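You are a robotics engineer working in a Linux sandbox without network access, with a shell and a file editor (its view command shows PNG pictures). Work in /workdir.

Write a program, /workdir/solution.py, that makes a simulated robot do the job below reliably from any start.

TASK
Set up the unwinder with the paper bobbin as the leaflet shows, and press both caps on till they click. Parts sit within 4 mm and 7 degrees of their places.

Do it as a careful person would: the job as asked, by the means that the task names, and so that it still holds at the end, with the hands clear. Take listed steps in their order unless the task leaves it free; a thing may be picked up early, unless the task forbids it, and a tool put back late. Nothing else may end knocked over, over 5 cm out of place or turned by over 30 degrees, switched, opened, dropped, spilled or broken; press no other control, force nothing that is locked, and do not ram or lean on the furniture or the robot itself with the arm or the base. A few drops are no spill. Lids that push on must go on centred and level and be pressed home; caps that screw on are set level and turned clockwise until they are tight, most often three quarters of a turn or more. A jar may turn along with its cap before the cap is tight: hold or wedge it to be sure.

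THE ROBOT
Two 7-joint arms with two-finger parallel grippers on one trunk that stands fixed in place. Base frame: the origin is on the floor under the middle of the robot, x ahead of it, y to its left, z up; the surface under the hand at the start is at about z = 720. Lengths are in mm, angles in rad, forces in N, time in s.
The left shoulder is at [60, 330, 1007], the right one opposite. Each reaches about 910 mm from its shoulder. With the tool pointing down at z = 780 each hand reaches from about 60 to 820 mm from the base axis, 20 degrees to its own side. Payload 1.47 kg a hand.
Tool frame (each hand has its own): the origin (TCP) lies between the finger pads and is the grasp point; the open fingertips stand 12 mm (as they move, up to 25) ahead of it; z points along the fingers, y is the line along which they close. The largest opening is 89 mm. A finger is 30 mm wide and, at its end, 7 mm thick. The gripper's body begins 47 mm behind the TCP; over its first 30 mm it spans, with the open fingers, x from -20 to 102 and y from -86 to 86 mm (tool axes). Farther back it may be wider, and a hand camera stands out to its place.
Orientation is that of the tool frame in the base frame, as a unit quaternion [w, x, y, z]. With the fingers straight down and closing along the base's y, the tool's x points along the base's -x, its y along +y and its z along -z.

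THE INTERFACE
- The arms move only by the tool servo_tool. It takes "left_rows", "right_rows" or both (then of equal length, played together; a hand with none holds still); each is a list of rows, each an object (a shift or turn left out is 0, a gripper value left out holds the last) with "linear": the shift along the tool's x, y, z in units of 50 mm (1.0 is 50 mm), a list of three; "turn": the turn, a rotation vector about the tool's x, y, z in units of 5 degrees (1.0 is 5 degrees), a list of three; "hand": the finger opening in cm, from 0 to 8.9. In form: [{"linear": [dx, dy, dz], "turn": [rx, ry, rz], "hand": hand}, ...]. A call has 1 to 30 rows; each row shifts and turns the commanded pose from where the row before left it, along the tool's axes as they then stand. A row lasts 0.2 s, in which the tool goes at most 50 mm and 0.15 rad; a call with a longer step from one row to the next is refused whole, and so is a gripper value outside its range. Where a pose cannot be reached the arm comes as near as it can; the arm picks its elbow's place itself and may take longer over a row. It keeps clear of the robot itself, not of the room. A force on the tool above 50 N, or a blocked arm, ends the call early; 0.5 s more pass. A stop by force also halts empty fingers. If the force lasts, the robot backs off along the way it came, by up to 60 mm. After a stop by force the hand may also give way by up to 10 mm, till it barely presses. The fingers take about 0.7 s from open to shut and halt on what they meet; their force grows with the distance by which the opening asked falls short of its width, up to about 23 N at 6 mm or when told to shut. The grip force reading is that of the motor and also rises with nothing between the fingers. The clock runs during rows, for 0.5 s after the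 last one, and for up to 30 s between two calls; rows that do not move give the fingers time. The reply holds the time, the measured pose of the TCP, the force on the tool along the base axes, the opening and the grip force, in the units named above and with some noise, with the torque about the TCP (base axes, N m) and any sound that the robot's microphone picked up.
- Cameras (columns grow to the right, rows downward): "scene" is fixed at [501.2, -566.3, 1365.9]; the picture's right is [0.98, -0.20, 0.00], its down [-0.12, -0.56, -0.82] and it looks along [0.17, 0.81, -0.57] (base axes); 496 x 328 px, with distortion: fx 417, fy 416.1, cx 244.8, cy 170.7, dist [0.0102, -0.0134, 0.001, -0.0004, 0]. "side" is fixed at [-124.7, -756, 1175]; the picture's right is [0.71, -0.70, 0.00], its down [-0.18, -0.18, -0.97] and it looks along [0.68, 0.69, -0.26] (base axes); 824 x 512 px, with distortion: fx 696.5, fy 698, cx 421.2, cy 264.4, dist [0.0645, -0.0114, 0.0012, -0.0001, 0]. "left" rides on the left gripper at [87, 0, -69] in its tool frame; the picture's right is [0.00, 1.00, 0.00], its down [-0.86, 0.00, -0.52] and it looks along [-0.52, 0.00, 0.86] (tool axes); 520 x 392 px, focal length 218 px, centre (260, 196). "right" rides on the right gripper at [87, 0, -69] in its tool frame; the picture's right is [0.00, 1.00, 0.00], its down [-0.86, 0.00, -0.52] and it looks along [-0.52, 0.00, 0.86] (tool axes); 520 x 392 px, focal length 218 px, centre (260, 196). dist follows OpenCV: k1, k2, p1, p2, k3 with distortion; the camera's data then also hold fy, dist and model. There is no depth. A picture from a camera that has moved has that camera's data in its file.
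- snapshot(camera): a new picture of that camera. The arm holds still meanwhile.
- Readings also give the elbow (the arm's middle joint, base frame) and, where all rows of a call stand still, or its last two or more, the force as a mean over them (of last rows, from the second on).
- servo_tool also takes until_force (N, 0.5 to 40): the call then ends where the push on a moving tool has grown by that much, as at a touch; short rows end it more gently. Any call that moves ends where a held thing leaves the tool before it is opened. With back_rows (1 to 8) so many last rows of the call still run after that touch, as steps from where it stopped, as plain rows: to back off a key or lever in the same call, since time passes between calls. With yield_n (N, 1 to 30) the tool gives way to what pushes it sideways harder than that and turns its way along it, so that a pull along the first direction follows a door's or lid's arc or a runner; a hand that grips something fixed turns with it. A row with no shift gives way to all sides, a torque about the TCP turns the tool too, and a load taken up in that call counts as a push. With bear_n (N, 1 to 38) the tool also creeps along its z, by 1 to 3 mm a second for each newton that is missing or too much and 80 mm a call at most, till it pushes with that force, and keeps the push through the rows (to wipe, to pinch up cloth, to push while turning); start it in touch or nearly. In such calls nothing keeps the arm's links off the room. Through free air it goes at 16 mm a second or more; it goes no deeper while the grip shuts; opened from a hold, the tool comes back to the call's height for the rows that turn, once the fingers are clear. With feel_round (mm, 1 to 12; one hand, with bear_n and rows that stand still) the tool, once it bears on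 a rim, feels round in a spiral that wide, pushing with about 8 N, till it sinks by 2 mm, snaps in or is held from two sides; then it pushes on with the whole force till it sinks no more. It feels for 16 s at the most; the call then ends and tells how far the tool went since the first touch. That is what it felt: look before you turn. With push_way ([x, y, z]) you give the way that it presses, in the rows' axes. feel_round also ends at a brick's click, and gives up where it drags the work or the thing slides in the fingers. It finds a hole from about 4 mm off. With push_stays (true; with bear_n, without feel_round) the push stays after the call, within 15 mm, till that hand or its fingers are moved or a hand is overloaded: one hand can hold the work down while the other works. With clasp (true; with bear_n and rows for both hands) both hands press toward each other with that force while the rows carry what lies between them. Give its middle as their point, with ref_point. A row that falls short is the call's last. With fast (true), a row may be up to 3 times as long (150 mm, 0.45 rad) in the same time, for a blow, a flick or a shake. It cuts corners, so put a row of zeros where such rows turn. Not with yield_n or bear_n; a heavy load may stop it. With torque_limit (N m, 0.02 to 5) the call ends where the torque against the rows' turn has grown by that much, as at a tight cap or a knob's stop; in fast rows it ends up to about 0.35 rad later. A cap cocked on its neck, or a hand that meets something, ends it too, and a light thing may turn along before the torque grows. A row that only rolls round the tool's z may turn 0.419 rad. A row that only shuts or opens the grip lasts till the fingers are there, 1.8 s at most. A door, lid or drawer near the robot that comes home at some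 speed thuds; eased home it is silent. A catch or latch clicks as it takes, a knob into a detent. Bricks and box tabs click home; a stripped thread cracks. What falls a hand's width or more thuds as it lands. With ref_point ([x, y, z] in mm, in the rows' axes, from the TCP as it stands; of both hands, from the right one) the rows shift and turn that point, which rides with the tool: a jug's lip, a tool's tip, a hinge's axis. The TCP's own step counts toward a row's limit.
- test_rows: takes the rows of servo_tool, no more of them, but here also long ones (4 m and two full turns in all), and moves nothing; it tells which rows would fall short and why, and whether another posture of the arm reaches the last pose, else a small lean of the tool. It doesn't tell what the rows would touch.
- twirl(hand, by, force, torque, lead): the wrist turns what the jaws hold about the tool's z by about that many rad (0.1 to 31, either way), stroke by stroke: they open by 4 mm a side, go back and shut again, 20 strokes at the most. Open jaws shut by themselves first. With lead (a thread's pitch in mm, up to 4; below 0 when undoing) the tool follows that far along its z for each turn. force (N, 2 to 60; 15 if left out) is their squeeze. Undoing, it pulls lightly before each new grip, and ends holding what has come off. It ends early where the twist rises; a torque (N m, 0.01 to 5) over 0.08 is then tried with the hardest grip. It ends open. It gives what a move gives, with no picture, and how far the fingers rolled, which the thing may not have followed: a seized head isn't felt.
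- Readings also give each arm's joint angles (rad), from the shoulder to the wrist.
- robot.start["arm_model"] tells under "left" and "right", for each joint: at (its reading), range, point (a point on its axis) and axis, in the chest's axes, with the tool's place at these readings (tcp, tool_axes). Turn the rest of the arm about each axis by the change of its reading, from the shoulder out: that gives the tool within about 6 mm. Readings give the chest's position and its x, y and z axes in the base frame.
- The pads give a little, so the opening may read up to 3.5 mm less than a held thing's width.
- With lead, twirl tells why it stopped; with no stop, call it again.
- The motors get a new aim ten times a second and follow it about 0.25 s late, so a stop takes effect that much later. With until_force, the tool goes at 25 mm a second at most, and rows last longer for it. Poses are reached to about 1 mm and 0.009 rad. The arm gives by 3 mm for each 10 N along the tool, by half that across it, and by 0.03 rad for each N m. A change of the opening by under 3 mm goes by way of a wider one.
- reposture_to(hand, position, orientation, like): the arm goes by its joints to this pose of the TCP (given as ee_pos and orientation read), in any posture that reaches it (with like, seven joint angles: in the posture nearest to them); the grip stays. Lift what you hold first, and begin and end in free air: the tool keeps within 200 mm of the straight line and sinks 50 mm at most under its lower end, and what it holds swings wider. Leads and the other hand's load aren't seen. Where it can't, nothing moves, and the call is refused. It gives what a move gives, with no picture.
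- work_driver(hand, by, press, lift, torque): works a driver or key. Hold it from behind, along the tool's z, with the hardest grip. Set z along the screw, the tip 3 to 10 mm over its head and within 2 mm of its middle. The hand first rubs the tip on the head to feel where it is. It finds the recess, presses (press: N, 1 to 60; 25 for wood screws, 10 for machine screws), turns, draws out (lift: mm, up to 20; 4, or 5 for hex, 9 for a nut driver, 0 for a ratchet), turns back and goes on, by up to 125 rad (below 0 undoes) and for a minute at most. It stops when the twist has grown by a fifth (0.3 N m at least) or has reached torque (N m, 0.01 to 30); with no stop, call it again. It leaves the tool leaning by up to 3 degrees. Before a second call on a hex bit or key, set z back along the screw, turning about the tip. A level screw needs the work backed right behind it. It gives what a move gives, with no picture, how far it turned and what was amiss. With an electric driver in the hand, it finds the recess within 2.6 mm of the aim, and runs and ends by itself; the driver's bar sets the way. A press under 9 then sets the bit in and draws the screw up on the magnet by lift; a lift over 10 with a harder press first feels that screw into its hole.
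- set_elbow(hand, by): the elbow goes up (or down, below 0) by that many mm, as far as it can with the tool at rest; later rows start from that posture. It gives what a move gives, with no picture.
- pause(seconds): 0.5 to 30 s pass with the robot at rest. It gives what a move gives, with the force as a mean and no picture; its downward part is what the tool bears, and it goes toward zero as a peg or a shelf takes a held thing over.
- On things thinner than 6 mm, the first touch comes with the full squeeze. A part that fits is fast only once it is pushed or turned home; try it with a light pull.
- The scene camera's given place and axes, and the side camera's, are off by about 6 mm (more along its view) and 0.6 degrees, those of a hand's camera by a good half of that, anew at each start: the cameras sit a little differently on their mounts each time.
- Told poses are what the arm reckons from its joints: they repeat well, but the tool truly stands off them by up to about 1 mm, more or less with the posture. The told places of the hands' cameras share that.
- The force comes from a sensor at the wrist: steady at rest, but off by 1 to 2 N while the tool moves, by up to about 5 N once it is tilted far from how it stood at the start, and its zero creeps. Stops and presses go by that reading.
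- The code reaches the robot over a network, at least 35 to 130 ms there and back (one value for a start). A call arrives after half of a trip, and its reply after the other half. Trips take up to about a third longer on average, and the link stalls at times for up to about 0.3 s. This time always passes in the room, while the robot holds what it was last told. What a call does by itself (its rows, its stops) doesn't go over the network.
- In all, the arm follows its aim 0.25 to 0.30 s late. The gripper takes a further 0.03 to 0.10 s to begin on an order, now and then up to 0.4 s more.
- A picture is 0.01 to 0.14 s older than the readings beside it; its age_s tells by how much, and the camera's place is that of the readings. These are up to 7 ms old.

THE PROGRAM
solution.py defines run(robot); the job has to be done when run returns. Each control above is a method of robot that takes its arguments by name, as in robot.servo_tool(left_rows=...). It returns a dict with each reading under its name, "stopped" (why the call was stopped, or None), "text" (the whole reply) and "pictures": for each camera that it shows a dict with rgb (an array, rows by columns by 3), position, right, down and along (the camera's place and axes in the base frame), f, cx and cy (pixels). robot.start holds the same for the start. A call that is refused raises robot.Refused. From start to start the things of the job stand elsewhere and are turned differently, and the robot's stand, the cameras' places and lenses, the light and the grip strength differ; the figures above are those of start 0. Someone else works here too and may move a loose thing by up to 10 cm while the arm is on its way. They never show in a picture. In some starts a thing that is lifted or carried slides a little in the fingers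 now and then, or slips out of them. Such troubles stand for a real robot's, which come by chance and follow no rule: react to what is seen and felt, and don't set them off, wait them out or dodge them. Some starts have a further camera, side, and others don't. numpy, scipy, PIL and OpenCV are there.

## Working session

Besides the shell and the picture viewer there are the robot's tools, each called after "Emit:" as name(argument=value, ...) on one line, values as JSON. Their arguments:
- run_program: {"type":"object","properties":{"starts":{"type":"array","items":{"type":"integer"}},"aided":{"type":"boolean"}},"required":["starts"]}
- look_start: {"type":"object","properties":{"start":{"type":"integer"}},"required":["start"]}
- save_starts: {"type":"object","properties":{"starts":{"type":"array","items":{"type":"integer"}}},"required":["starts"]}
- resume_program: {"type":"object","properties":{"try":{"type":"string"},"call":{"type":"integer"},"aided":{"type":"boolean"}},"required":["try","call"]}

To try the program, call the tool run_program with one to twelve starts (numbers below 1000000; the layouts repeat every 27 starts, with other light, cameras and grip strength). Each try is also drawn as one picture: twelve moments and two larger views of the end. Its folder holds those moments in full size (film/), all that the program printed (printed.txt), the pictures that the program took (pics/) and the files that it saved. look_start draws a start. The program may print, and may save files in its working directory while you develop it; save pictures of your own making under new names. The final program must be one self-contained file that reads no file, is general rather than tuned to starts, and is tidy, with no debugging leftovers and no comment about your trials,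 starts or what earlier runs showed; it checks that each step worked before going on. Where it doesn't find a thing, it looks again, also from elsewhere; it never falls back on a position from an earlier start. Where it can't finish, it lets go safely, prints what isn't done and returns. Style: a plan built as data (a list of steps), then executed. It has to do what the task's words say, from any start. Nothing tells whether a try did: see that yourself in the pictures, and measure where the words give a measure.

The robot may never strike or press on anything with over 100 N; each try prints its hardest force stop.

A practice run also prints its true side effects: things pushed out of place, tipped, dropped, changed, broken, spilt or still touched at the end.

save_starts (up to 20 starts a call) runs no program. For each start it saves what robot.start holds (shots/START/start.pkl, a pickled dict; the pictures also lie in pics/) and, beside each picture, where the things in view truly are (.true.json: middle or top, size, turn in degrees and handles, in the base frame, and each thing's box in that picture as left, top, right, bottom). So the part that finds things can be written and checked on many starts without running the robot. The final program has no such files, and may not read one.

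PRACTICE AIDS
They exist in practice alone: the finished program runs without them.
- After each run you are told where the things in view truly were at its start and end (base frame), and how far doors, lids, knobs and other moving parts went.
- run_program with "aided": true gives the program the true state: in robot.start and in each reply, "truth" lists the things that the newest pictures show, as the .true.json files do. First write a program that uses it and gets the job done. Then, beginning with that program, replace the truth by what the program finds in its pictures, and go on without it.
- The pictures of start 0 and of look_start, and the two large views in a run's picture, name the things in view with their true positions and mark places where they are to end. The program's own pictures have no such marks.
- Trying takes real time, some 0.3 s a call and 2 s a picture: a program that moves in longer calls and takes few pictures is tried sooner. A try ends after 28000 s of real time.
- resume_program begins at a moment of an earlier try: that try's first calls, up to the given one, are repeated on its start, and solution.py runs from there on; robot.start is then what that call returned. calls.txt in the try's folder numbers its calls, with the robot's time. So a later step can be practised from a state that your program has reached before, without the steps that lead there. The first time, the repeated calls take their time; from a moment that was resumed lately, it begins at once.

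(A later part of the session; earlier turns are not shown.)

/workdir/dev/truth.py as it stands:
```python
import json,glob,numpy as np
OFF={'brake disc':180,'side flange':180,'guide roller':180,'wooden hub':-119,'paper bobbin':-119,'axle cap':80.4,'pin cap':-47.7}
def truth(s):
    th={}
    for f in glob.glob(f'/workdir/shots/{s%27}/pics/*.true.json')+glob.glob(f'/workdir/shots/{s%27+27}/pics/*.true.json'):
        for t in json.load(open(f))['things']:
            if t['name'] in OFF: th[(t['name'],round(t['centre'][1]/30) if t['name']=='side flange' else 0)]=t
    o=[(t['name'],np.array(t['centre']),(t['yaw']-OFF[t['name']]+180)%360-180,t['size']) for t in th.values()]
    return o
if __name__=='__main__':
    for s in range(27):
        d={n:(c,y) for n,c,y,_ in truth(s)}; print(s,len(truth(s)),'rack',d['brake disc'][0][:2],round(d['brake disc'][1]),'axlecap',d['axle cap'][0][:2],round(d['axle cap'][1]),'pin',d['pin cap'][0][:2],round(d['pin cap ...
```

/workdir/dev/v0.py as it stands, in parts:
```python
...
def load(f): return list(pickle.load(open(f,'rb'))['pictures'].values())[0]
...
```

View /workdir/m1.png

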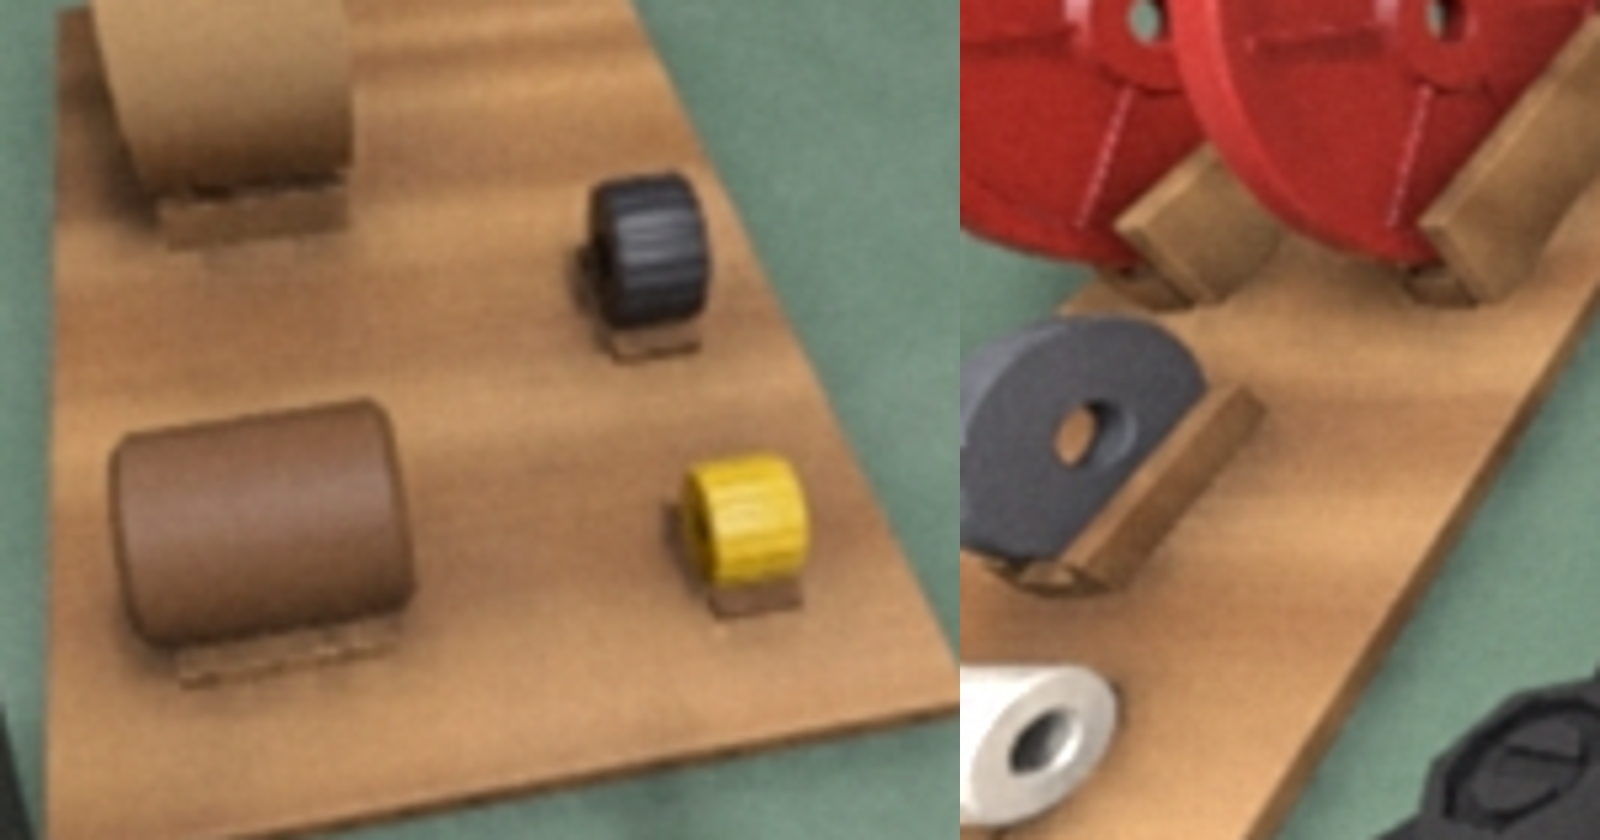

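```bash
mkdir -p /workdir/src; cd /workdir; cat > src/a_head.py <<'EOF'
"""Sets up the paper unwinder as its leaflet shows.

The hand cameras find the stand and the parts by fitting their known outlines to the pictures.
Each part is picked from its tray, measured in the fingers and slid on to its shaft by feel.
Lengths are in mm, forces in N, angles in degrees; poses are 4 x 4 matrices.
"""
import math
from dataclasses import dataclass

import cv2
import numpy as np
from scipy.spatial import ConvexHull
from scipy.spatial.transform import Rotation

TABLE = 720.0
TRAY = 728.0


class Trouble(Exception):
    """A step cannot be carried on."""


# ---------------------------------------------------------------- poses and shapes

def shift(x=0.0, y=0.0, z=0.0):
    pose = np.eye(4)
    pose[:3, 3] = x, y, z
    return pose


def turn(x=0.0, y=0.0, z=0.0):
    """The turn by a rotation vector."""
    pose = np.eye(4)
    pose[:3, :3] = cv2.Rodrigues(np.radians(np.array([x, y, z], float)))[0]
    return pose


def nudge(six):
    return shift(*six[:3]) @ turn(*six[3:6])


def standing(x, y, z, yaw):
    return shift(x, y, z) @ turn(z=yaw)


def inverse(pose):
    return np.linalg.inv(pose)


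def carry(pose, points):
    return np.asarray(points, float) @ pose[:3, :3].T + pose[:3, 3]


def turn_between(a, b):
    """The rotation vector, in a's axes, that turns a into b."""
    return Rotation.from_matrix(a[:3, :3].T @ b[:3, :3]).as_rotvec(degrees=True)


def apart(a, b):
    return float(np.linalg.norm(a[:3, 3] - b[:3, 3]))


class Solid:
    """The convex hull of some points."""

    def __init__(self, points, shiny=False):
        self.points = np.asarray(points, float)
        self.shiny = shiny
        hull = ConvexHull(self.points)
        faces = hull.equations
        self.planes = np.unique(faces.round(5), axis=0)
        edges = np.array([(*np.delete(corners, k), i, j) for i, corners in enumerate(hull.simplices)
                          for k, j in enumerate(hull.neighbors[i])
                          if i < j and faces[i, :3] @ faces[j, :3] < 1 - 1e-7])
        self.ends = self.points[edges[:, :2]]
        self.sides = faces[edges[:, 2:]]

    def outline(self, eye):
        """The ends of the edges that make up the outline as seen from eye."""
        facing = self.sides @ np.r_[eye, 1] > 0
        return self.ends[facing[:, 0] != facing[:, 1]]

    def hides(self, eye, points, margin):
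        gap = margin - self.planes @ np.r_[eye, 1]
        slope = (points - eye) @ self.planes[:, :3].T
        share = gap / np.where(slope == 0, 1e-9, slope)
        enters = np.where(slope < 0, share, -np.inf).max(1)
        leaves = np.where(slope >= 0, share, np.inf).min(1)
        return (enters < leaves) & (enters < 1) & (leaves > 0)

    def distance(self, points):
        """About how far the points lie outside; below zero for those inside."""
        return (points @ self.planes[:, :3].T + self.planes[:, 3]).max(1)

    def skin(self, step=8.0):
        """Points along all edges."""
        return np.concatenate([np.linspace(a, b, int(np.linalg.norm(b - a) / step) + 2) for a, b in self.ends])


def rod(x, z, y0, y1, radius, bevel=0.5, shiny=False):
    """A cylinder along y with bevelled ends."""
    angles = (np.arange(48) + 0.5) * np.pi / 24
    rings = [(y0, radius - bevel), (y0 + bevel, radius), (y1 - bevel, radius), (y1, radius - bevel)]
    return Solid([(x + 1.0014 * r * np.cos(a), y, z + 1.0014 * r * np.sin(a)) for y, r in rings for a in angles],
                 shiny)


def slab(corners, y0, y1):
    return Solid([(x, y, z) for y in (y0, y1) for x, z in corners])


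def box(x0, x1, y0, y1, z0, z1):
    return slab([(x0, z0), (x1, z0), (x1, z1), (x0, z1)], y0, y1)
EOF
cat > src/b_things.py <<'EOF'


# ---------------------------------------------------------------- the things
# The stand's frame: its origin is on the table under the shoulder of the axle, y runs along the
# shafts toward the upright, z is up. A part's frame: its middle, with y along its bore.

@dataclass(frozen=True)
class Shaft:
    x: float
    z: float
    collar_radius: float
    radius: float
    stub_radius: float
    shoulder: float     # y where the collar ends
    step: float         # y where the thin end begins
    tip: float

    def solids(self):
        return [rod(self.x, self.z, self.shoulder, 23.9, self.collar_radius, shiny=True),
                rod(self.x, self.z, self.step, self.shoulder, self.radius, shiny=True),
                rod(self.x, self.z, self.tip, self.step, self.stub_radius, shiny=True)]


AXLE = Shaft(0.0, 105.0, 12.85, 5.9, 4.3, 0.0, -74.2, -84.8)
PIN = Shaft(-92.5, 61.8, 7.8, 4.25, 2.7, -9.4, -72.2, -82.4)
STAND_BODY = [box(-115.4, 59.7, -21.1, 58.6, 0, 6.5),
              slab([(-111.5, 6.5), (50.3, 6.5), (23.5, 119.7), (14.2, 129.2), (-22.1, 129.5), (-108.7, 80.1)],
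                   23.9, 33.5)]
STAND = STAND_BODY + AXLE.solids() + PIN.solids()


class Part:
    """A round part with a bore along its axis."""

    def __init__(self, name, colour, diameter, length, bevel):
        self.name, self.colour, self.radius, self.length = name, colour, diameter / 2, length
        self.solid = rod(0, 0, -length / 2, length / 2, self.radius, bevel)


DISC = Part("brake disc", "grey", 47, 9, 0.7)
FLANGE = Part("side flange", "red", 118, 9, 0.7)
HUB = Part("wooden hub", "brown", 35, 45, 2.0)
BOBBIN = Part("paper bobbin", "tan", 98, 44, 0.3)
AXLE_CAP = Part("axle cap", "black", 29, 18, 1.5)
ROLLER = Part("guide roller", "white", 24, 62, 1.0)
PIN_CAP = Part("pin cap", "yellow", 20, 16, 1.2)

# Colours as log(red / green), log(blue / green) and log(green), less those of the table: mean, spread.
COLOURS = {
    "green": ((0.0, 0.0, -0.05), (0.04, 0.04, 0.25)),
    "wood": ((0.48, -0.25, -0.10), (0.035, 0.035, 0.2)),
    "blue": ((-0.25, 0.55, -0.55), (0.2, 0.17, 0.5)),
    "red": ((1.15, 0.0, -0.9), (0.22, 0.15, 0.5)),
    "grey": ((0.17, 0.18, -0.5), (0.05, 0.06, 0.3)),
    "black": ((0.18, 0.18, -0.9), (0.07, 0.08, 0.45)),
    "white": ((0.18, 0.12, 0.45), (0.05, 0.06, 0.22)),
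    "tan": ((0.39, -0.20, 0.15), (0.035, 0.04, 0.2)),
    "brown": ((0.49, -0.14, -0.38), (0.05, 0.05, 0.2)),
    "yellow": ((0.31, -0.85, 0.25), (0.1, 0.28, 0.3)),
}
ALIKE = {"grey": "black", "black": "grey"}


# ---------------------------------------------------------------- the gripper, in the tool's frame

OPEN = 89.0
MOUNT = shift(87, 0, -70) @ turn(y=-31.13) @ turn(z=90)


def fingertip(width):
    """How far the fingertips stand ahead of the tool point: they swing forward as they close."""
    return math.sqrt(55 ** 2 - (width / 2 - 9) ** 2) - 30.0


def fingers(width):
    tip, y = fingertip(width), width / 2
    solids = []
    for side in (-1, 1):
        link = [(y + 2, tip - 46), (y + 11, tip - 37), (y + 20, tip - 42), (y + 36, tip - 60), (11, -76), (45, -91)]
        solids += [box(-16, 16, side * y, side * (y + 7), tip - 42, tip),
                   box(-9, 9, side * (y + 6), side * (y + 11.5), tip - 45, tip - 13),
                   Solid([(x, side * a, b) for x in (-18, 18) for a, b in link])]
    return solids


PALM = [Solid([(a * x, b * y, z) for a in (-1, 1) for b in (-1, 1)
               for x, y, z in ((22, 38, -47), (24, 52, -77), (38, 52, -110), (38, 52, -250))])]
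CAMERA = [box(68, 106, -20, 20, -100, -52), box(-62, -30, -25, 25, -140, -90)]


def finger_marks(width):
    """Points on clean edges of the open fingers, with the way along each edge and the way out of it."""
    y = width / 2
    edges = [((12, y, 10.0), (-12, y, 10.0), (0, -1, 1), 8),
             ((-13.8, y, 6), (-13.8, y, -16), (-1, -1, 0), 10),
             ((16.5, y + 3.2, 8.85), (16.5, y + 5.6, 8.85), (1, 0, 1), 4),
             ((16.5, y + 6.86, 6), (16.5, y + 6.86, -4), (1, 1, 0), 8)]
    marks = [np.array([point, np.subtract(b, a) / 20, np.multiply(out, 0.3)]) * (1, side, 1)
             for side in (-1, 1) for a, b, out, count in edges for point in np.linspace(a, b, count)]
    return np.array(marks).transpose(1, 0, 2)
EOF
cat > src/c_vision.py <<'EOF'


# ---------------------------------------------------------------- seeing

def pixels_at(image, where, how=cv2.INTER_LINEAR):
    where = np.asarray(where, np.float32)
    return cv2.remap(image, where[..., 0], where[..., 1], how, borderMode=cv2.BORDER_REPLICATE)


class View:
    """A hand camera's picture, with the tool's pose and opening at that time."""

    def __init__(self, picture, tool, width, mount=MOUNT, table_colour=None):
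        self.tool, self.width, self.mount = tool, width, mount
        self.focal = picture["f"]
        self.centre = np.array([picture["cx"], picture["cy"]]) - 0.5
        self.size = np.array(picture["rgb"].shape[1::-1])
        rgb = cv2.GaussianBlur(picture["rgb"][..., :3].astype(np.float32), (0, 0), 0.6)
        self.channels = rgb @ np.array([[0.3, 0.3, 0.3], [1, -1, 0], [0.5, 0.5, -1]], np.float32).T
        log = np.log(rgb + 6)
        self.tint = np.dstack([log[..., 0] - log[..., 1], log[..., 2] - log[..., 1], log[..., 1]])
        gripper = np.zeros(rgb.shape[:2], np.uint8)
        for solid in fingers(width) + PALM:
            corners = carry(inverse(mount), solid.skin())
            corners = self.project(corners[corners[:, 2] > 20]).round().astype(np.int32)
            cv2.fillConvexPoly(gripper, cv2.convexHull(corners), 1)
        self.free = (1 - cv2.dilate(gripper, np.ones((5, 5), np.uint8))).astype(np.float32)
        red, blue, _ = cv2.split(self.tint)
        green = (red < -0.06) & (blue < 0) & (red + blue < -0.22) & (self.free > 0)
        enough = green.sum() > 8000 or table_colour is None
        self.table_colour = np.median(self.tint[green], axis=0) if enough else table_colour
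        self.maps = {"dark": np.clip(2.2 - 0.45 * np.log(rgb.mean(2) + 10), 0, 1) * 1.5}

    @property
    def camera(self):
        return self.tool @ self.mount

    def project(self, points):
        """Pixels of points given in the camera's frame."""
        return points[..., :2] / np.maximum(points[..., 2:], 1) * self.focal + self.centre

    def inside(self, where):
        return ((where > 4) & (where < self.size - 5)).all(-1)

    def at_height(self, pixel, z):
        eye = self.camera[:3, 3]
        ray = self.camera[:3, :3] @ np.r_[(pixel - self.centre) / self.focal, 1]
        return eye + ray * (z - eye[2]) / ray[2]

    def colour(self, name):
        """For each pixel, the chance that it has that colour."""
        if name not in self.maps:
            tint = self.tint - self.table_colour
            odds = {}
            for other, (mean, spread) in COLOURS.items():
                squares = (((tint - np.float32(mean)) / np.float32(spread)) ** 2).sum(2)
                odds[other] = (1 + squares / 5) ** -4 / np.float32(np.prod(spread) ** 0.5)
            total = sum(odds.values()) + np.float32(0.005)
            for other in COLOURS:
                self.maps[other] = odds[other] / (total - odds.get(ALIKE.get(other), 0))
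        return self.maps[name]

    def edges(self, where, normals, reach, colour=None, brightness=1.0):
        """How far along each normal the edge lies, and how strong it is.

        With a colour it is where that colour ends, otherwise any change, brightness counting as told.
        """
        steps = np.arange(-reach - 1, reach + 1.01, 0.25)
        lines = where[:, None] + steps[:, None] * normals[:, None]
        along = normals[:, None, ::-1] * (1, -1)
        image = self.channels if colour is None else self.colour(colour)
        profile = sum(pixels_at(image, lines + k * along, cv2.INTER_CUBIC) for k in (-1, 0, 1)) / 3
        change, steps = profile[:, 4:] - profile[:, :-4], steps[2:-2]
        if colour is None:
            change[..., 0] *= np.reshape(brightness, (-1, 1))
            change = np.linalg.norm(change, axis=2)
        else:
            change = 50 * np.maximum(-change, 0)
        peaks = (change[:, 1:-1] >= change[:, :-2]) & (change[:, 1:-1] > change[:, 2:])
        merit = peaks * np.sqrt(change[:, 1:-1]) * np.exp(-0.5 * (steps[1:-1] / reach) ** 2)
        best, rows = merit.argmax(1) + 1, np.arange(len(where))
        before, top, after = (change[rows, best + k] for k in (-1, 0, 1))
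        between = np.clip(0.5 * (before - after) / np.minimum(before - 2 * top + after, -1e-6), -1, 1)
        return steps[best] + 0.25 * between, np.where(merit.max(1) > 0, top, 0)


def outline_points(view, solid, seen, spacing):
    """Points of a solid's outline, in its own frame, and their outward normals in the picture.

    seen is the solid's pose in the camera's frame.
    """
    ends = solid.outline(inverse(seen)[:3, 3])
    flat = view.project(carry(seen, ends))
    ways = flat[:, 1] - flat[:, 0]
    lengths = np.clip(np.linalg.norm(ways, axis=1), 1e-6, 900)
    run = np.cumsum(lengths)
    marks = np.arange(spacing / 2, run[-1] if len(run) else 0, spacing)
    i = np.searchsorted(run, marks)
    points = ends[i, 1] + ((run[i] - marks) / lengths[i])[:, None] * (ends[i, 0] - ends[i, 1])
    normals = ways[i, ::-1] * (1, -1) / np.linalg.norm(ways[i], axis=1, keepdims=True)
    outward = flat[i, 0] - flat.mean((0, 1))
    return points, normals * np.sign((outward * normals).sum(1, keepdims=True))


class Outline:
    """Some solids in one view. seen(x) gives their pose in the camera's frame for the unknowns x."""

    def __init__(self, view, solids, colour, seen, others=()):
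        self.view, self.solids, self.colour, self.seen = view, solids, colour, seen
        self.screens = [(solid, inverse(view.mount)) for solid in fingers(view.width) + PALM]
        self.screens += [(solid, inverse(view.camera) @ pose) for solid, pose in others]

    def measure(self, x, reach):
        rough, seen, found = reach > 4, self.seen(x), []
        screens = self.screens + [(solid, seen) for solid in self.solids]
        for solid in self.solids:
            if rough and solid.shiny:
                continue
            points, normals = outline_points(self.view, solid, seen, 2.5)
            near = carry(seen, points)
            keep = self.view.inside(self.view.project(near))
            for other, pose in screens:
                if other is not solid:
                    back = inverse(pose)
                    keep &= ~other.hides(back[:3, 3], carry(back, near), 1.0)
            found.append(np.c_[points, normals, np.full(len(points), 0.08 if solid.shiny else 0.5)][keep])
        found = np.concatenate(found)
        return found[:, :3], found[:, 3:5], (self.colour if rough else None), found[:, 5]


class FingerOutline:
    """The open fingers in one view. seen(x) gives the tool's pose in the camera's frame."""

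    def __init__(self, view, seen):
        self.view, self.seen = view, seen

    def measure(self, x, reach):
        points, along, out = finger_marks(self.view.width)
        flat, ahead, outside = (self.view.project(carry(self.seen(x), points + d)) for d in (0, along, out))
        normals = (ahead - flat)[:, ::-1] * (1, -1)
        normals *= np.sign(((outside - flat) * normals).sum(1, keepdims=True))
        return points, normals / np.linalg.norm(normals, axis=1, keepdims=True), ("dark" if reach > 3 else None), 1.0


def fit(outlines, start, spread, reaches):
    """Changes the unknowns until the outlines lie on the pictures' edges.

    spread tells how well each is known beforehand. Gives them with the share of points that agree.
    """
    start = np.array(start, float)
    x, pull = start.copy(), (0.6 / np.array(spread, float)) ** 2
    agreeing = []
    for reach in reaches:
        slopes, misses, strengths = [], [], []
        for outline in outlines:
            points, normals, colour, brightness = outline.measure(x, reach)
            if len(points):
                flat, *moved = (outline.view.project(carry(outline.seen(x + step), points))
                                for step in np.r_[[0 * x], 0.01 * np.eye(len(x))])
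                miss, strength = outline.view.edges(flat, normals, reach, colour, brightness)
                slopes.append((((np.array(moved) - flat) * normals).sum(2) / 0.01).T)
                misses.append(miss)
                strengths.append(strength)
        if sum(map(len, misses)) < 10:
            return start, 0.0
        slope, miss, strength = map(np.concatenate, (slopes, misses, strengths))
        step = np.zeros(len(x))
        for scale in (reach, reach / 2, reach / 3, reach / 4):
            weight = np.clip(strength / 8, 0, 1) ** 2 / (1 + ((miss - slope @ step) / scale) ** 2) ** 2
            step = np.linalg.solve(slope.T @ (weight[:, None] * slope) + np.diag(pull),
                                   slope.T @ (weight * miss) - pull * (x - start))
        x = x + step
        agreeing = (np.abs(miss - slope @ step) < 0.8) & (strength > 4)
    return x, float(np.mean(agreeing))


def search(view, part, z, around, radius):
    """Likely places of a part that rests on its rim with its middle at height z, the best first."""
    colour = cv2.GaussianBlur(view.colour(part.colour), (0, 0), 1.0)
    soft = cv2.GaussianBlur(view.channels, (0, 0), 1.0) * np.float32([0.6, 1, 1])
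    back = inverse(view.camera)
    grid = np.array([(x, y, 0) for x in np.arange(-19, 20, 2.5) for y in np.arange(-19, 20, 2.5)])
    offsets = np.arange(-40 * (radius // 40), radius + 1, 40)
    patch = cv2.blur(colour * view.free, (7, 7))
    found = []
    for tile in [np.array([around[0] + x, around[1] + y, z]) for x in offsets for y in offsets]:
        probes = view.project(carry(back, tile + grid + (0, 0, part.radius * 0.7)))[None]
        if (pixels_at(patch, probes) * view.inside(probes)).max() < 0.3:
            continue
        for yaw in np.arange(-90, 90, 6 if part.radius > 40 else 10):
            seen = back @ standing(*tile, yaw)
            spacing = (2 * part.radius + part.length) * view.focal / max(seen[2, 3], 50) / 20
            points, normals = outline_points(view, part.solid, seen, spacing)
            flat = view.project(carry(seen, points) + (grid @ back[:3, :3].T)[:, None])
            shown = view.inside(flat) * pixels_at(view.free, flat)
            inner, outer = flat - 2 * normals, flat + 2 * normals
            core = (flat + flat.mean(1, keepdims=True)) / 2
            contrast = np.linalg.norm(pixels_at(soft, inner) - pixels_at(soft, outer), axis=2)
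            merit = (np.minimum(contrast / 25, 1) + pixels_at(colour, core)
                     + pixels_at(colour, inner) - pixels_at(colour, outer)) / 3
            merit = (merit * shown).sum(1) / np.maximum(shown.sum(1), 0.75 * len(points))
            found.append((merit.max(), *(tile + grid[merit.argmax()]), yaw))
    places = []
    for merit, *place in sorted(found, reverse=True):
        if all(math.dist(place[:2], other[:2]) > 20 for _, other in places):
            places.append((merit, place))
    return places[:4]


def settle(views, part, place, others=(), reaches=(6, 5, 3, 2, 2, 1.5)):
    """The exact place (x, y, z, yaw) of a resting part near the given one, and the agreeing share."""
    outlines = [Outline(view, [part.solid], part.colour,
                        lambda x, back=inverse(view.camera): back @ standing(*x), others) for view in views]
    return fit(outlines, place, (8, 8, 0.15, 15), reaches)


def stand_guess(view):
    """The stand's rough place (x, y, z, yaw) from the largest blue patch, or None."""
    blue = view.colour("blue") * view.free
    count, _, stats, middles = cv2.connectedComponentsWithStats((blue > 0.5).astype(np.uint8))
    if count < 2 or stats[1:, 4].max() < 600:
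        return None
    middle = view.at_height(middles[1 + stats[1:, 4].argmax()], TABLE + 30)
    gain, back = (blue - 0.4) * view.free, inverse(view.camera)

    def merit(place):
        mask = np.zeros(blue.shape, np.uint8)
        for solid in STAND_BODY:
            flat = view.project(carry(back @ standing(*place), solid.points))
            cv2.fillConvexPoly(mask, cv2.convexHull((16 * flat).astype(np.int32)), 1, shift=4)
        return gain[mask > 0].sum()

    def climb(place):
        for size in (8, 4, 2, 1):
            steps = [sign * size * axis for axis in np.eye(4)[[0, 1, 3]] for sign in (-1, 1)]
            while merit(better := max((place + step for step in steps), key=merit)) > merit(place):
                place = better
        return place

    return max((climb(np.array([middle[0] + 25, middle[1] - 20, TABLE, yaw])) for yaw in (-40, 0, 40)), key=merit)


def calibrate(views, place):
    """The stand's place and the camera's true mount from several views of the stand and the fingers."""
    outlines = []
    for view in views:
        outlines.append(FingerOutline(view, lambda x: inverse(MOUNT @ nudge(x[4:]))))
        outlines.append(Outline(view, STAND, "blue", lambda x, tool=view.tool:
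                                inverse(tool @ MOUNT @ nudge(x[4:])) @ standing(*x[:4])))
    x, share = fit(outlines, np.r_[place, np.zeros(6)], (30, 30, 0.4, 10, 2, 2, 3, 0.12, 0.12, 0.12),
                   (16, 16, 12, 8, 6, 4, 3, 2, 2, 2))
    return x[:4], MOUNT @ nudge(x[4:]), share
EOF
cat > dev/lib.py <<'EOF'
import glob,pickle,time,sys
sys.path.insert(0,'/workdir/dev')
exec(''.join(open(f).read() for f in sorted(glob.glob('/workdir/src/*.py'))))
from truth import truth
from PIL import Image
np.set_printoptions(precision=2,suppress=True,linewidth=170)
def pose_of(st,h):
    T=shift(*st[h+'_ee_pos']); T[:3,:3]=Rotation.from_quat(st[h+'_orientation'],scalar_first=True).as_matrix(); return T
def oldview(f,mount=MOUNT):
    d=pickle.load(open(f,'rb')); h,p=list(d['pictures'].items())[0]
    v=View(p,pose_of(d['state'],h),d['state'][h+'_gripper_width'],mount); v.rgb=p['rgb']; return v
def overlay(v,items,sc=3,im=None):
    if im is None: im=cv2.resize(v.rgb,None,fx=sc,fy=sc,interpolation=cv2.INTER_CUBIC)
    for solid,pose in items:
        seen=inverse(v.camera)@pose
        for p in v.project(carry(seen,outline_points(v,solid,seen,3)[0])):
            cv2.circle(im,tuple(np.clip(((p+.5)*sc-.5)*16,-1e5,1e5).astype(int)),14,(255,0,255),-1,cv2.LINE_AA,4)
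    return im
PARTS={p.name:p for p in (DISC,FLANGE,HUB,BOBBIN,AXLE_CAP,ROLLER,PIN_CAP)}
EOF
cat > dev/t1.py <<'EOF'
from lib import *
for s in (1,5,9):
    g=stand_guess(oldview(f'runs/007_start{s}/L0.pkl'))
    for H in 'LR':
        t=time.time(); vs=[oldview(f'runs/007_start{s}/{H}{i}.pkl') for i in range(1,8)]
        for sub in (vs,vs[:3],vs[2:5]):
            p,m,sh=calibrate(sub,g); print(s,H,g,p,(inverse(MOUNT)@m)[:3,3],turn_between(MOUNT,m),round(sh,2))
        if H=='L': mount=calibrate(vs,g)[1]
    v=oldview(f'runs/007_start{s}/L0.pkl',mount)
    for n,c,y,_ in truth(s):
        part=PARTS[n]; t=time.time(); r=search(v,part,TRAY+part.radius,c+[30,-50,0],160)
        print('  ',n,c,round(y),[round(float(m),2) for m,_ in r],round(time.time()-t,1),end=' ')
        if r:
            p,sh=settle([v],part,r[0][1]); print(p-np.r_[c,y],round(sh,2),end='')
        print()
EOF
python3 dev/t1.py
```

```text
1 L [704.9  152.39 720.     0.  ] [704.77 155.21 719.47  -0.14] [-3.17  0.26 -0.1 ] [ 0.12  0.03 -0.18] 0.93
1 L [704.9  152.39 720.     0.  ] [704.57 155.29 719.21  -0.17] [-3.18  0.12 -0.04] [ 0.03  0.06 -0.11] 0.93
1 L [704.9  152.39 720.     0.  ] [704.09 155.19 719.72  -0.13] [-3.27  0.01 -0.08] [-0.06  0.08 -0.16] 0.92
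1 R [704.9  152.39 720.     0.  ] [705.32 156.43 720.51   0.05] [-0.55  0.61  4.13] [0.02 0.18 0.13] 0.92
1 R [704.9  152.39 720.     0.  ] [705.28 156.61 720.3    0.08] [-0.56  0.55  4.13] [-0.02  0.17  0.11] 0.94
1 R [704.9  152.39 720.     0.  ] [705.28 156.57 720.21   0.08] [-0.58  0.5   4.18] [-0.04  0.18  0.09] 0.9
   brake disc [709. 361. 752.] 8 [0.91, 0.62, 0.5, 0.5] 0.3 [ 0.29  0.58 -0.5   0.59] 0.78
   side flange [798. 409. 787.] 8 [0.92, 0.85, 0.74, 0.7] 0.7 [ 10.19 -69.6    0.    -0.35] 0.8
   wooden hub [ 637. -138.  746.] 8 [0.63, 0.52, 0.46, 0.4] 0.3 [-0.01  0.5  -0.5  -2.41] 0.95
   paper bobbin [ 767. -128.  777.] 8 [0.55, 0.53, 0.45, 0.43] 0.8 [-0.22  0.32  0.02  0.54] 0.84
   side flange [808. 340. 787.] 8 [0.92, 0.84, 0.72, 0.68] 0.6 [ 0.28 -0.56  0.01 -0.33] 0.81
   guide roller [654. 354. 740.] 8 [0.93, 0.54, 0.47, 0.44] 0.2 [ 0.4  -0.22 -0.   -0.26] 1.0
   axle cap [ 702. -212.  742.] 8 [0.83, 0.82] 0.1 [-1.41  1.72  0.5  54.67] 0.68
   pin cap [ 637. -219.  738.] 8 [0.9] 0.1 [-1.28  1.03  0.   -7.72] 1.0
5 L [705.23  55.91 720.     0.  ] [705.17  56.04 720.29  -0.08] [ 2.03 -1.23  1.76] [ 0.04 -0.2  -0.03] 0.93
5 L [705.23  55.91 720.     0.  ] [704.93  56.02 720.33  -0.01] [ 1.86 -1.35  1.72] [-0.03 -0.14 -0.08] 0.93
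5 L [705.23  55.91 720.     0.  ] [705.26  55.94 719.99  -0.14] [ 2.08 -1.28  1.83] [ 0.04 -0.18  0.06] 0.92
5 R [705.23  55.91 720.     0.  ] [705.4   56.36 720.86   0.02] [-2.15  1.51 -6.51] [-0.28 -0.14  0.23] 0.92
5 R [705.23  55.91 720.     0.  ] [705.72  56.42 720.95   0.03] [-2.27  1.71 -6.61] [-0.17 -0.12  0.17] 0.92
5 R [705.23  55.91 720.     0.  ] [705.66  56.33 720.52  -0.01] [-2.41  1.41 -6.41] [-0.34 -0.01  0.23] 0.92
   brake disc [655. 281. 752.] -12 [0.92, 0.47, 0.38, 0.36] 0.3 [ 0.86  0.63 -0.5  -0.41] 1.0
   side flange [756. 295. 787.] -12 [0.91, 0.88, 0.74, 0.66] 0.5 [-14.42 -68.03   0.    -0.25] 0.78
   wooden hub [ 684. -163.  746.] -12 [0.59, 0.59, 0.51, 0.45] 0.4 [ 0.74 -1.27 -0.5  -1.1 ] 0.9
   paper bobbin [ 810. -197.  777.] -12 [0.49, 0.4, 0.39, 0.37] 0.6 [-145.71   51.33    0.     87.83] 0.5
   side flange [741. 227. 787.] -12 [0.91, 0.88, 0.67, 0.65] 0.4 [ 0.56 -0.03 -0.   -0.24] 0.78
   guide roller [602. 293. 740.] -12 [0.94, 0.64, 0.58, 0.49] 0.3 [-0.29  0.29 -0.   -0.32] 1.0
   axle cap [ 720. -255.  742.] -11 [0.74, 0.7, 0.4, 0.34] 0.2 [ 0.4   0.91  0.5  66.64] 0.88
   pin cap [ 657. -239.  738.] -12 [0.86, 0.3] 0.1 [ 0.08 -1.4  -0.   80.54] 0.68
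9 L [703.83  56.3  720.     0.  ] [704.88  55.96 720.45   0.01] [-0.88  1.01 -2.1 ] [ 0.15  0.14 -0.23] 0.89
9 L [703.83  56.3  720.     0.  ] [705.15  56.   720.15  -0.04] [-0.66  1.18 -2.11] [ 0.27  0.07 -0.15] 0.92
9 L [703.83  56.3  720.     0.  ] [704.8   55.91 720.51   0.08] [-0.96  1.03 -2.1 ] [ 0.15  0.18 -0.22] 0.86
9 R [703.83  56.3  720.     0.  ] [705.1   56.45 720.03   0.  ] [ 3.18 -1.49  0.23] [-0.18  0.11 -0.37] 0.9
9 R [703.83  56.3  720.     0.  ] [705.17  56.41 719.94  -0.03] [ 3.27 -1.45  0.21] [-0.16  0.1  -0.3 ] 0.9
9 R [703.83  56.3  720.     0.  ] [705.08  56.19 720.11  -0.02] [ 3.12 -1.53  0.26] [-0.21  0.15 -0.35] 0.9
   brake disc [659. 229. 752.] 24 [0.65, 0.45, 0.43, 0.4] 0.2 [-0.66 -0.03 -0.5  -0.79] 0.88
   side flange [732. 299. 787.] 24 [0.95, 0.91, 0.79, 0.72] 0.5 [-0.93  0.49 -0.   -0.15] 0.67
   wooden hub [ 610. -226.  746.] -1 [0.66, 0.49, 0.38, 0.38] 0.3 [-0.8   0.44 -0.5  -0.82] 0.83
   paper bobbin [ 740. -235.  777.] -1 [0.5, 0.48, 0.47, 0.47] 0.7 [-149.6    29.28    0.    -89.63] 0.67
   side flange [760. 235. 787.] 24 [0.95, 0.9, 0.72, 0.72] 0.6 [-28.97  64.38  -0.    -0.12] 0.68
   guide roller [608. 207. 740.] 24 [0.86, 0.68, 0.68, 0.57] 0.7 [-1.58 -0.67  0.   -0.04] 1.0
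   axle cap [ 662. -308.  742.] -1 [0.7] 0.1 [94.03 57.5   0.5  29.51] 0.52
   pin cap [ 598. -305.  738.] -1 [0.61, 0.61, 0.51, 0.48] 0.3 [-25.85  25.08   0.     7.69] 0.64
```

```bash
cd /workdir; ls; ls src dev runs; wc -l src/*.py dev/*.py; cat src/a_head.py src/b_things.py
```

```text
all.txt
dev
m1.png
m2.png
m3.png
pics
runs
shots
solution.py
src
start0
dev:
base0.py
cols.py
fitstand.py
kin.py
lib.py
mount.py
show.py
stand.pkl
t1.py
tri.py
truth.py
v0.py

runs:
003_start4
004_start4
005_start4
006_start4
007_start1
007_start5
007_start9

src:
a_head.py
b_things.py
c_vision.py
  113 src/a_head.py
  100 src/b_things.py
  252 src/c_vision.py
   85 dev/base0.py
   20 dev/cols.py
   75 dev/fitstand.py
   28 dev/kin.py
   19 dev/lib.py
   14 dev/mount.py
   17 dev/show.py
   15 dev/t1.py
   34 dev/tri.py
   12 dev/truth.py
  101 dev/v0.py
  885 total
"""Sets up the paper unwinder as its leaflet shows.

The hand cameras find the stand and the parts by fitting their known outlines to the pictures.
Each part is picked from its tray, measured in the fingers and slid on to its shaft by feel.
Lengths are in mm, forces in N, angles in degrees; poses are 4 x 4 matrices.
"""
import math
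from dataclasses import dataclass

import cv2
import numpy as np
from scipy.spatial import ConvexHull
from scipy.spatial.transform import Rotation

TABLE = 720.0
TRAY = 728.0


class Trouble(Exception):
    """A step cannot be carried on."""


# ---------------------------------------------------------------- poses and shapes

def shift(x=0.0, y=0.0, z=0.0):
    pose = np.eye(4)
    pose[:3, 3] = x, y, z
    return pose


def turn(x=0.0, y=0.0, z=0.0):
    """The turn by a rotation vector."""
    pose = np.eye(4)
    pose[:3, :3] = cv2.Rodrigues(np.radians(np.array([x, y, z], float)))[0]
    return pose


def nudge(six):
    return shift(*six[:3]) @ turn(*six[3:6])


def standing(x, y, z, yaw):
    return shift(x, y, z) @ turn(z=yaw)


def inverse(pose):
    return np.linalg.inv(pose)


def carry(pose, points):
    return np.asarray(points, float) @ pose[:3, :3].T + pose[:3, 3]


def turn_between(a, b):
    """The rotation vector, in a's axes, that turns a into b."""
    return Rotation.from_matrix(a[:3, :3].T @ b[:3, :3]).as_rotvec(degrees=True)


def apart(a, b):
    return float(np.linalg.norm(a[:3, 3] - b[:3, 3]))


class Solid:
    """The convex hull of some points."""

    def __init__(self, points, shiny=False):
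        self.points = np.asarray(points, float)
        self.shiny = shiny
        hull = ConvexHull(self.points)
        faces = hull.equations
        self.planes = np.unique(faces.round(5), axis=0)
        edges = np.array([(*np.delete(corners, k), i, j) for i, corners in enumerate(hull.simplices)
                          for k, j in enumerate(hull.neighbors[i])
                          if i < j and faces[i, :3] @ faces[j, :3] < 1 - 1e-7])
        self.ends = self.points[edges[:, :2]]
        self.sides = faces[edges[:, 2:]]

    def outline(self, eye):
        """The ends of the edges that make up the outline as seen from eye."""
        facing = self.sides @ np.r_[eye, 1] > 0
        return self.ends[facing[:, 0] != facing[:, 1]]

    def hides(self, eye, points, margin):
        gap = margin - self.planes @ np.r_[eye, 1]
        slope = (points - eye) @ self.planes[:, :3].T
        share = gap / np.where(slope == 0, 1e-9, slope)
        enters = np.where(slope < 0, share, -np.inf).max(1)
        leaves = np.where(slope >= 0, share, np.inf).min(1)
        return (enters < leaves) & (enters < 1) & (leaves > 0)

    def distance(self, points):
        """About how far the points lie outside; below zero for those inside."""
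        return (points @ self.planes[:, :3].T + self.planes[:, 3]).max(1)

    def skin(self, step=8.0):
        """Points along all edges."""
        return np.concatenate([np.linspace(a, b, int(np.linalg.norm(b - a) / step) + 2) for a, b in self.ends])


def rod(x, z, y0, y1, radius, bevel=0.5, shiny=False):
    """A cylinder along y with bevelled ends."""
    angles = (np.arange(48) + 0.5) * np.pi / 24
    rings = [(y0, radius - bevel), (y0 + bevel, radius), (y1 - bevel, radius), (y1, radius - bevel)]
    return Solid([(x + 1.0014 * r * np.cos(a), y, z + 1.0014 * r * np.sin(a)) for y, r in rings for a in angles],
                 shiny)


def slab(corners, y0, y1):
    return Solid([(x, y, z) for y in (y0, y1) for x, z in corners])


def box(x0, x1, y0, y1, z0, z1):
    return slab([(x0, z0), (x1, z0), (x1, z1), (x0, z1)], y0, y1)


# ---------------------------------------------------------------- the things
# The stand's frame: its origin is on the table under the shoulder of the axle, y runs along the
# shafts toward the upright, z is up. A part's frame: its middle, with y along its bore.

@dataclass(frozen=True)
class Shaft:
    x: float
    z: float
    collar_radius: float
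    radius: float
    stub_radius: float
    shoulder: float     # y where the collar ends
    step: float         # y where the thin end begins
    tip: float

    def solids(self):
        return [rod(self.x, self.z, self.shoulder, 23.9, self.collar_radius, shiny=True),
                rod(self.x, self.z, self.step, self.shoulder, self.radius, shiny=True),
                rod(self.x, self.z, self.tip, self.step, self.stub_radius, shiny=True)]


AXLE = Shaft(0.0, 105.0, 12.85, 5.9, 4.3, 0.0, -74.2, -84.8)
PIN = Shaft(-92.5, 61.8, 7.8, 4.25, 2.7, -9.4, -72.2, -82.4)
STAND_BODY = [box(-115.4, 59.7, -21.1, 58.6, 0, 6.5),
              slab([(-111.5, 6.5), (50.3, 6.5), (23.5, 119.7), (14.2, 129.2), (-22.1, 129.5), (-108.7, 80.1)],
                   23.9, 33.5)]
STAND = STAND_BODY + AXLE.solids() + PIN.solids()


class Part:
    """A round part with a bore along its axis."""

    def __init__(self, name, colour, diameter, length, bevel):
        self.name, self.colour, self.radius, self.length = name, colour, diameter / 2, length
        self.solid = rod(0, 0, -length / 2, length / 2, self.radius, bevel)


DISC = Part("brake disc", "grey", 47, 9, 0.7)
FLANGE = Part("side flange", "red", 118, 9, 0.7)
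HUB = Part("wooden hub", "brown", 35, 45, 2.0)
BOBBIN = Part("paper bobbin", "tan", 98, 44, 0.3)
AXLE_CAP = Part("axle cap", "black", 29, 18, 1.5)
ROLLER = Part("guide roller", "white", 24, 62, 1.0)
PIN_CAP = Part("pin cap", "yellow", 20, 16, 1.2)

# Colours as log(red / green), log(blue / green) and log(green), less those of the table: mean, spread.
COLOURS = {
    "green": ((0.0, 0.0, -0.05), (0.04, 0.04, 0.25)),
    "wood": ((0.48, -0.25, -0.10), (0.035, 0.035, 0.2)),
    "blue": ((-0.25, 0.55, -0.55), (0.2, 0.17, 0.5)),
    "red": ((1.15, 0.0, -0.9), (0.22, 0.15, 0.5)),
    "grey": ((0.17, 0.18, -0.5), (0.05, 0.06, 0.3)),
    "black": ((0.18, 0.18, -0.9), (0.07, 0.08, 0.45)),
    "white": ((0.18, 0.12, 0.45), (0.05, 0.06, 0.22)),
    "tan": ((0.39, -0.20, 0.15), (0.035, 0.04, 0.2)),
    "brown": ((0.49, -0.14, -0.38), (0.05, 0.05, 0.2)),
    "yellow": ((0.31, -0.85, 0.25), (0.1, 0.28, 0.3)),
}
ALIKE = {"grey": "black", "black": "grey"}


# ---------------------------------------------------------------- the gripper, in the tool's frame

OPEN = 89.0
MOUNT = shift(87, 0, -70) @ turn(y=-31.13) @ turn(z=90)


def fingertip(width):
    """How far the fingertips stand ahead of the tool point: they swing forward as they close."""
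    return math.sqrt(55 ** 2 - (width / 2 - 9) ** 2) - 30.0


def fingers(width):
    tip, y = fingertip(width), width / 2
    solids = []
    for side in (-1, 1):
        link = [(y + 2, tip - 46), (y + 11, tip - 37), (y + 20, tip - 42), (y + 36, tip - 60), (11, -76), (45, -91)]
        solids += [box(-16, 16, side * y, side * (y + 7), tip - 42, tip),
                   box(-9, 9, side * (y + 6), side * (y + 11.5), tip - 45, tip - 13),
                   Solid([(x, side * a, b) for x in (-18, 18) for a, b in link])]
    return solids


PALM = [Solid([(a * x, b * y, z) for a in (-1, 1) for b in (-1, 1)
               for x, y, z in ((22, 38, -47), (24, 52, -77), (38, 52, -110), (38, 52, -250))])]
CAMERA = [box(68, 106, -20, 20, -100, -52), box(-62, -30, -25, 25, -140, -90)]


def finger_marks(width):
    """Points on clean edges of the open fingers, with the way along each edge and the way out of it."""
    y = width / 2
    edges = [((12, y, 10.0), (-12, y, 10.0), (0, -1, 1), 8),
             ((-13.8, y, 6), (-13.8, y, -16), (-1, -1, 0), 10),
             ((16.5, y + 3.2, 8.85), (16.5, y + 5.6, 8.85), (1, 0, 1), 4),
             ((16.5, y + 6.86, 6), (16.5, y + 6.86, -4), (1, 1, 0), 8)]
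    marks = [np.array([point, np.subtract(b, a) / 20, np.multiply(out, 0.3)]) * (1, side, 1)
             for side in (-1, 1) for a, b, out, count in edges for point in np.linspace(a, b, count)]
    return np.array(marks).transpose(1, 0, 2)
```

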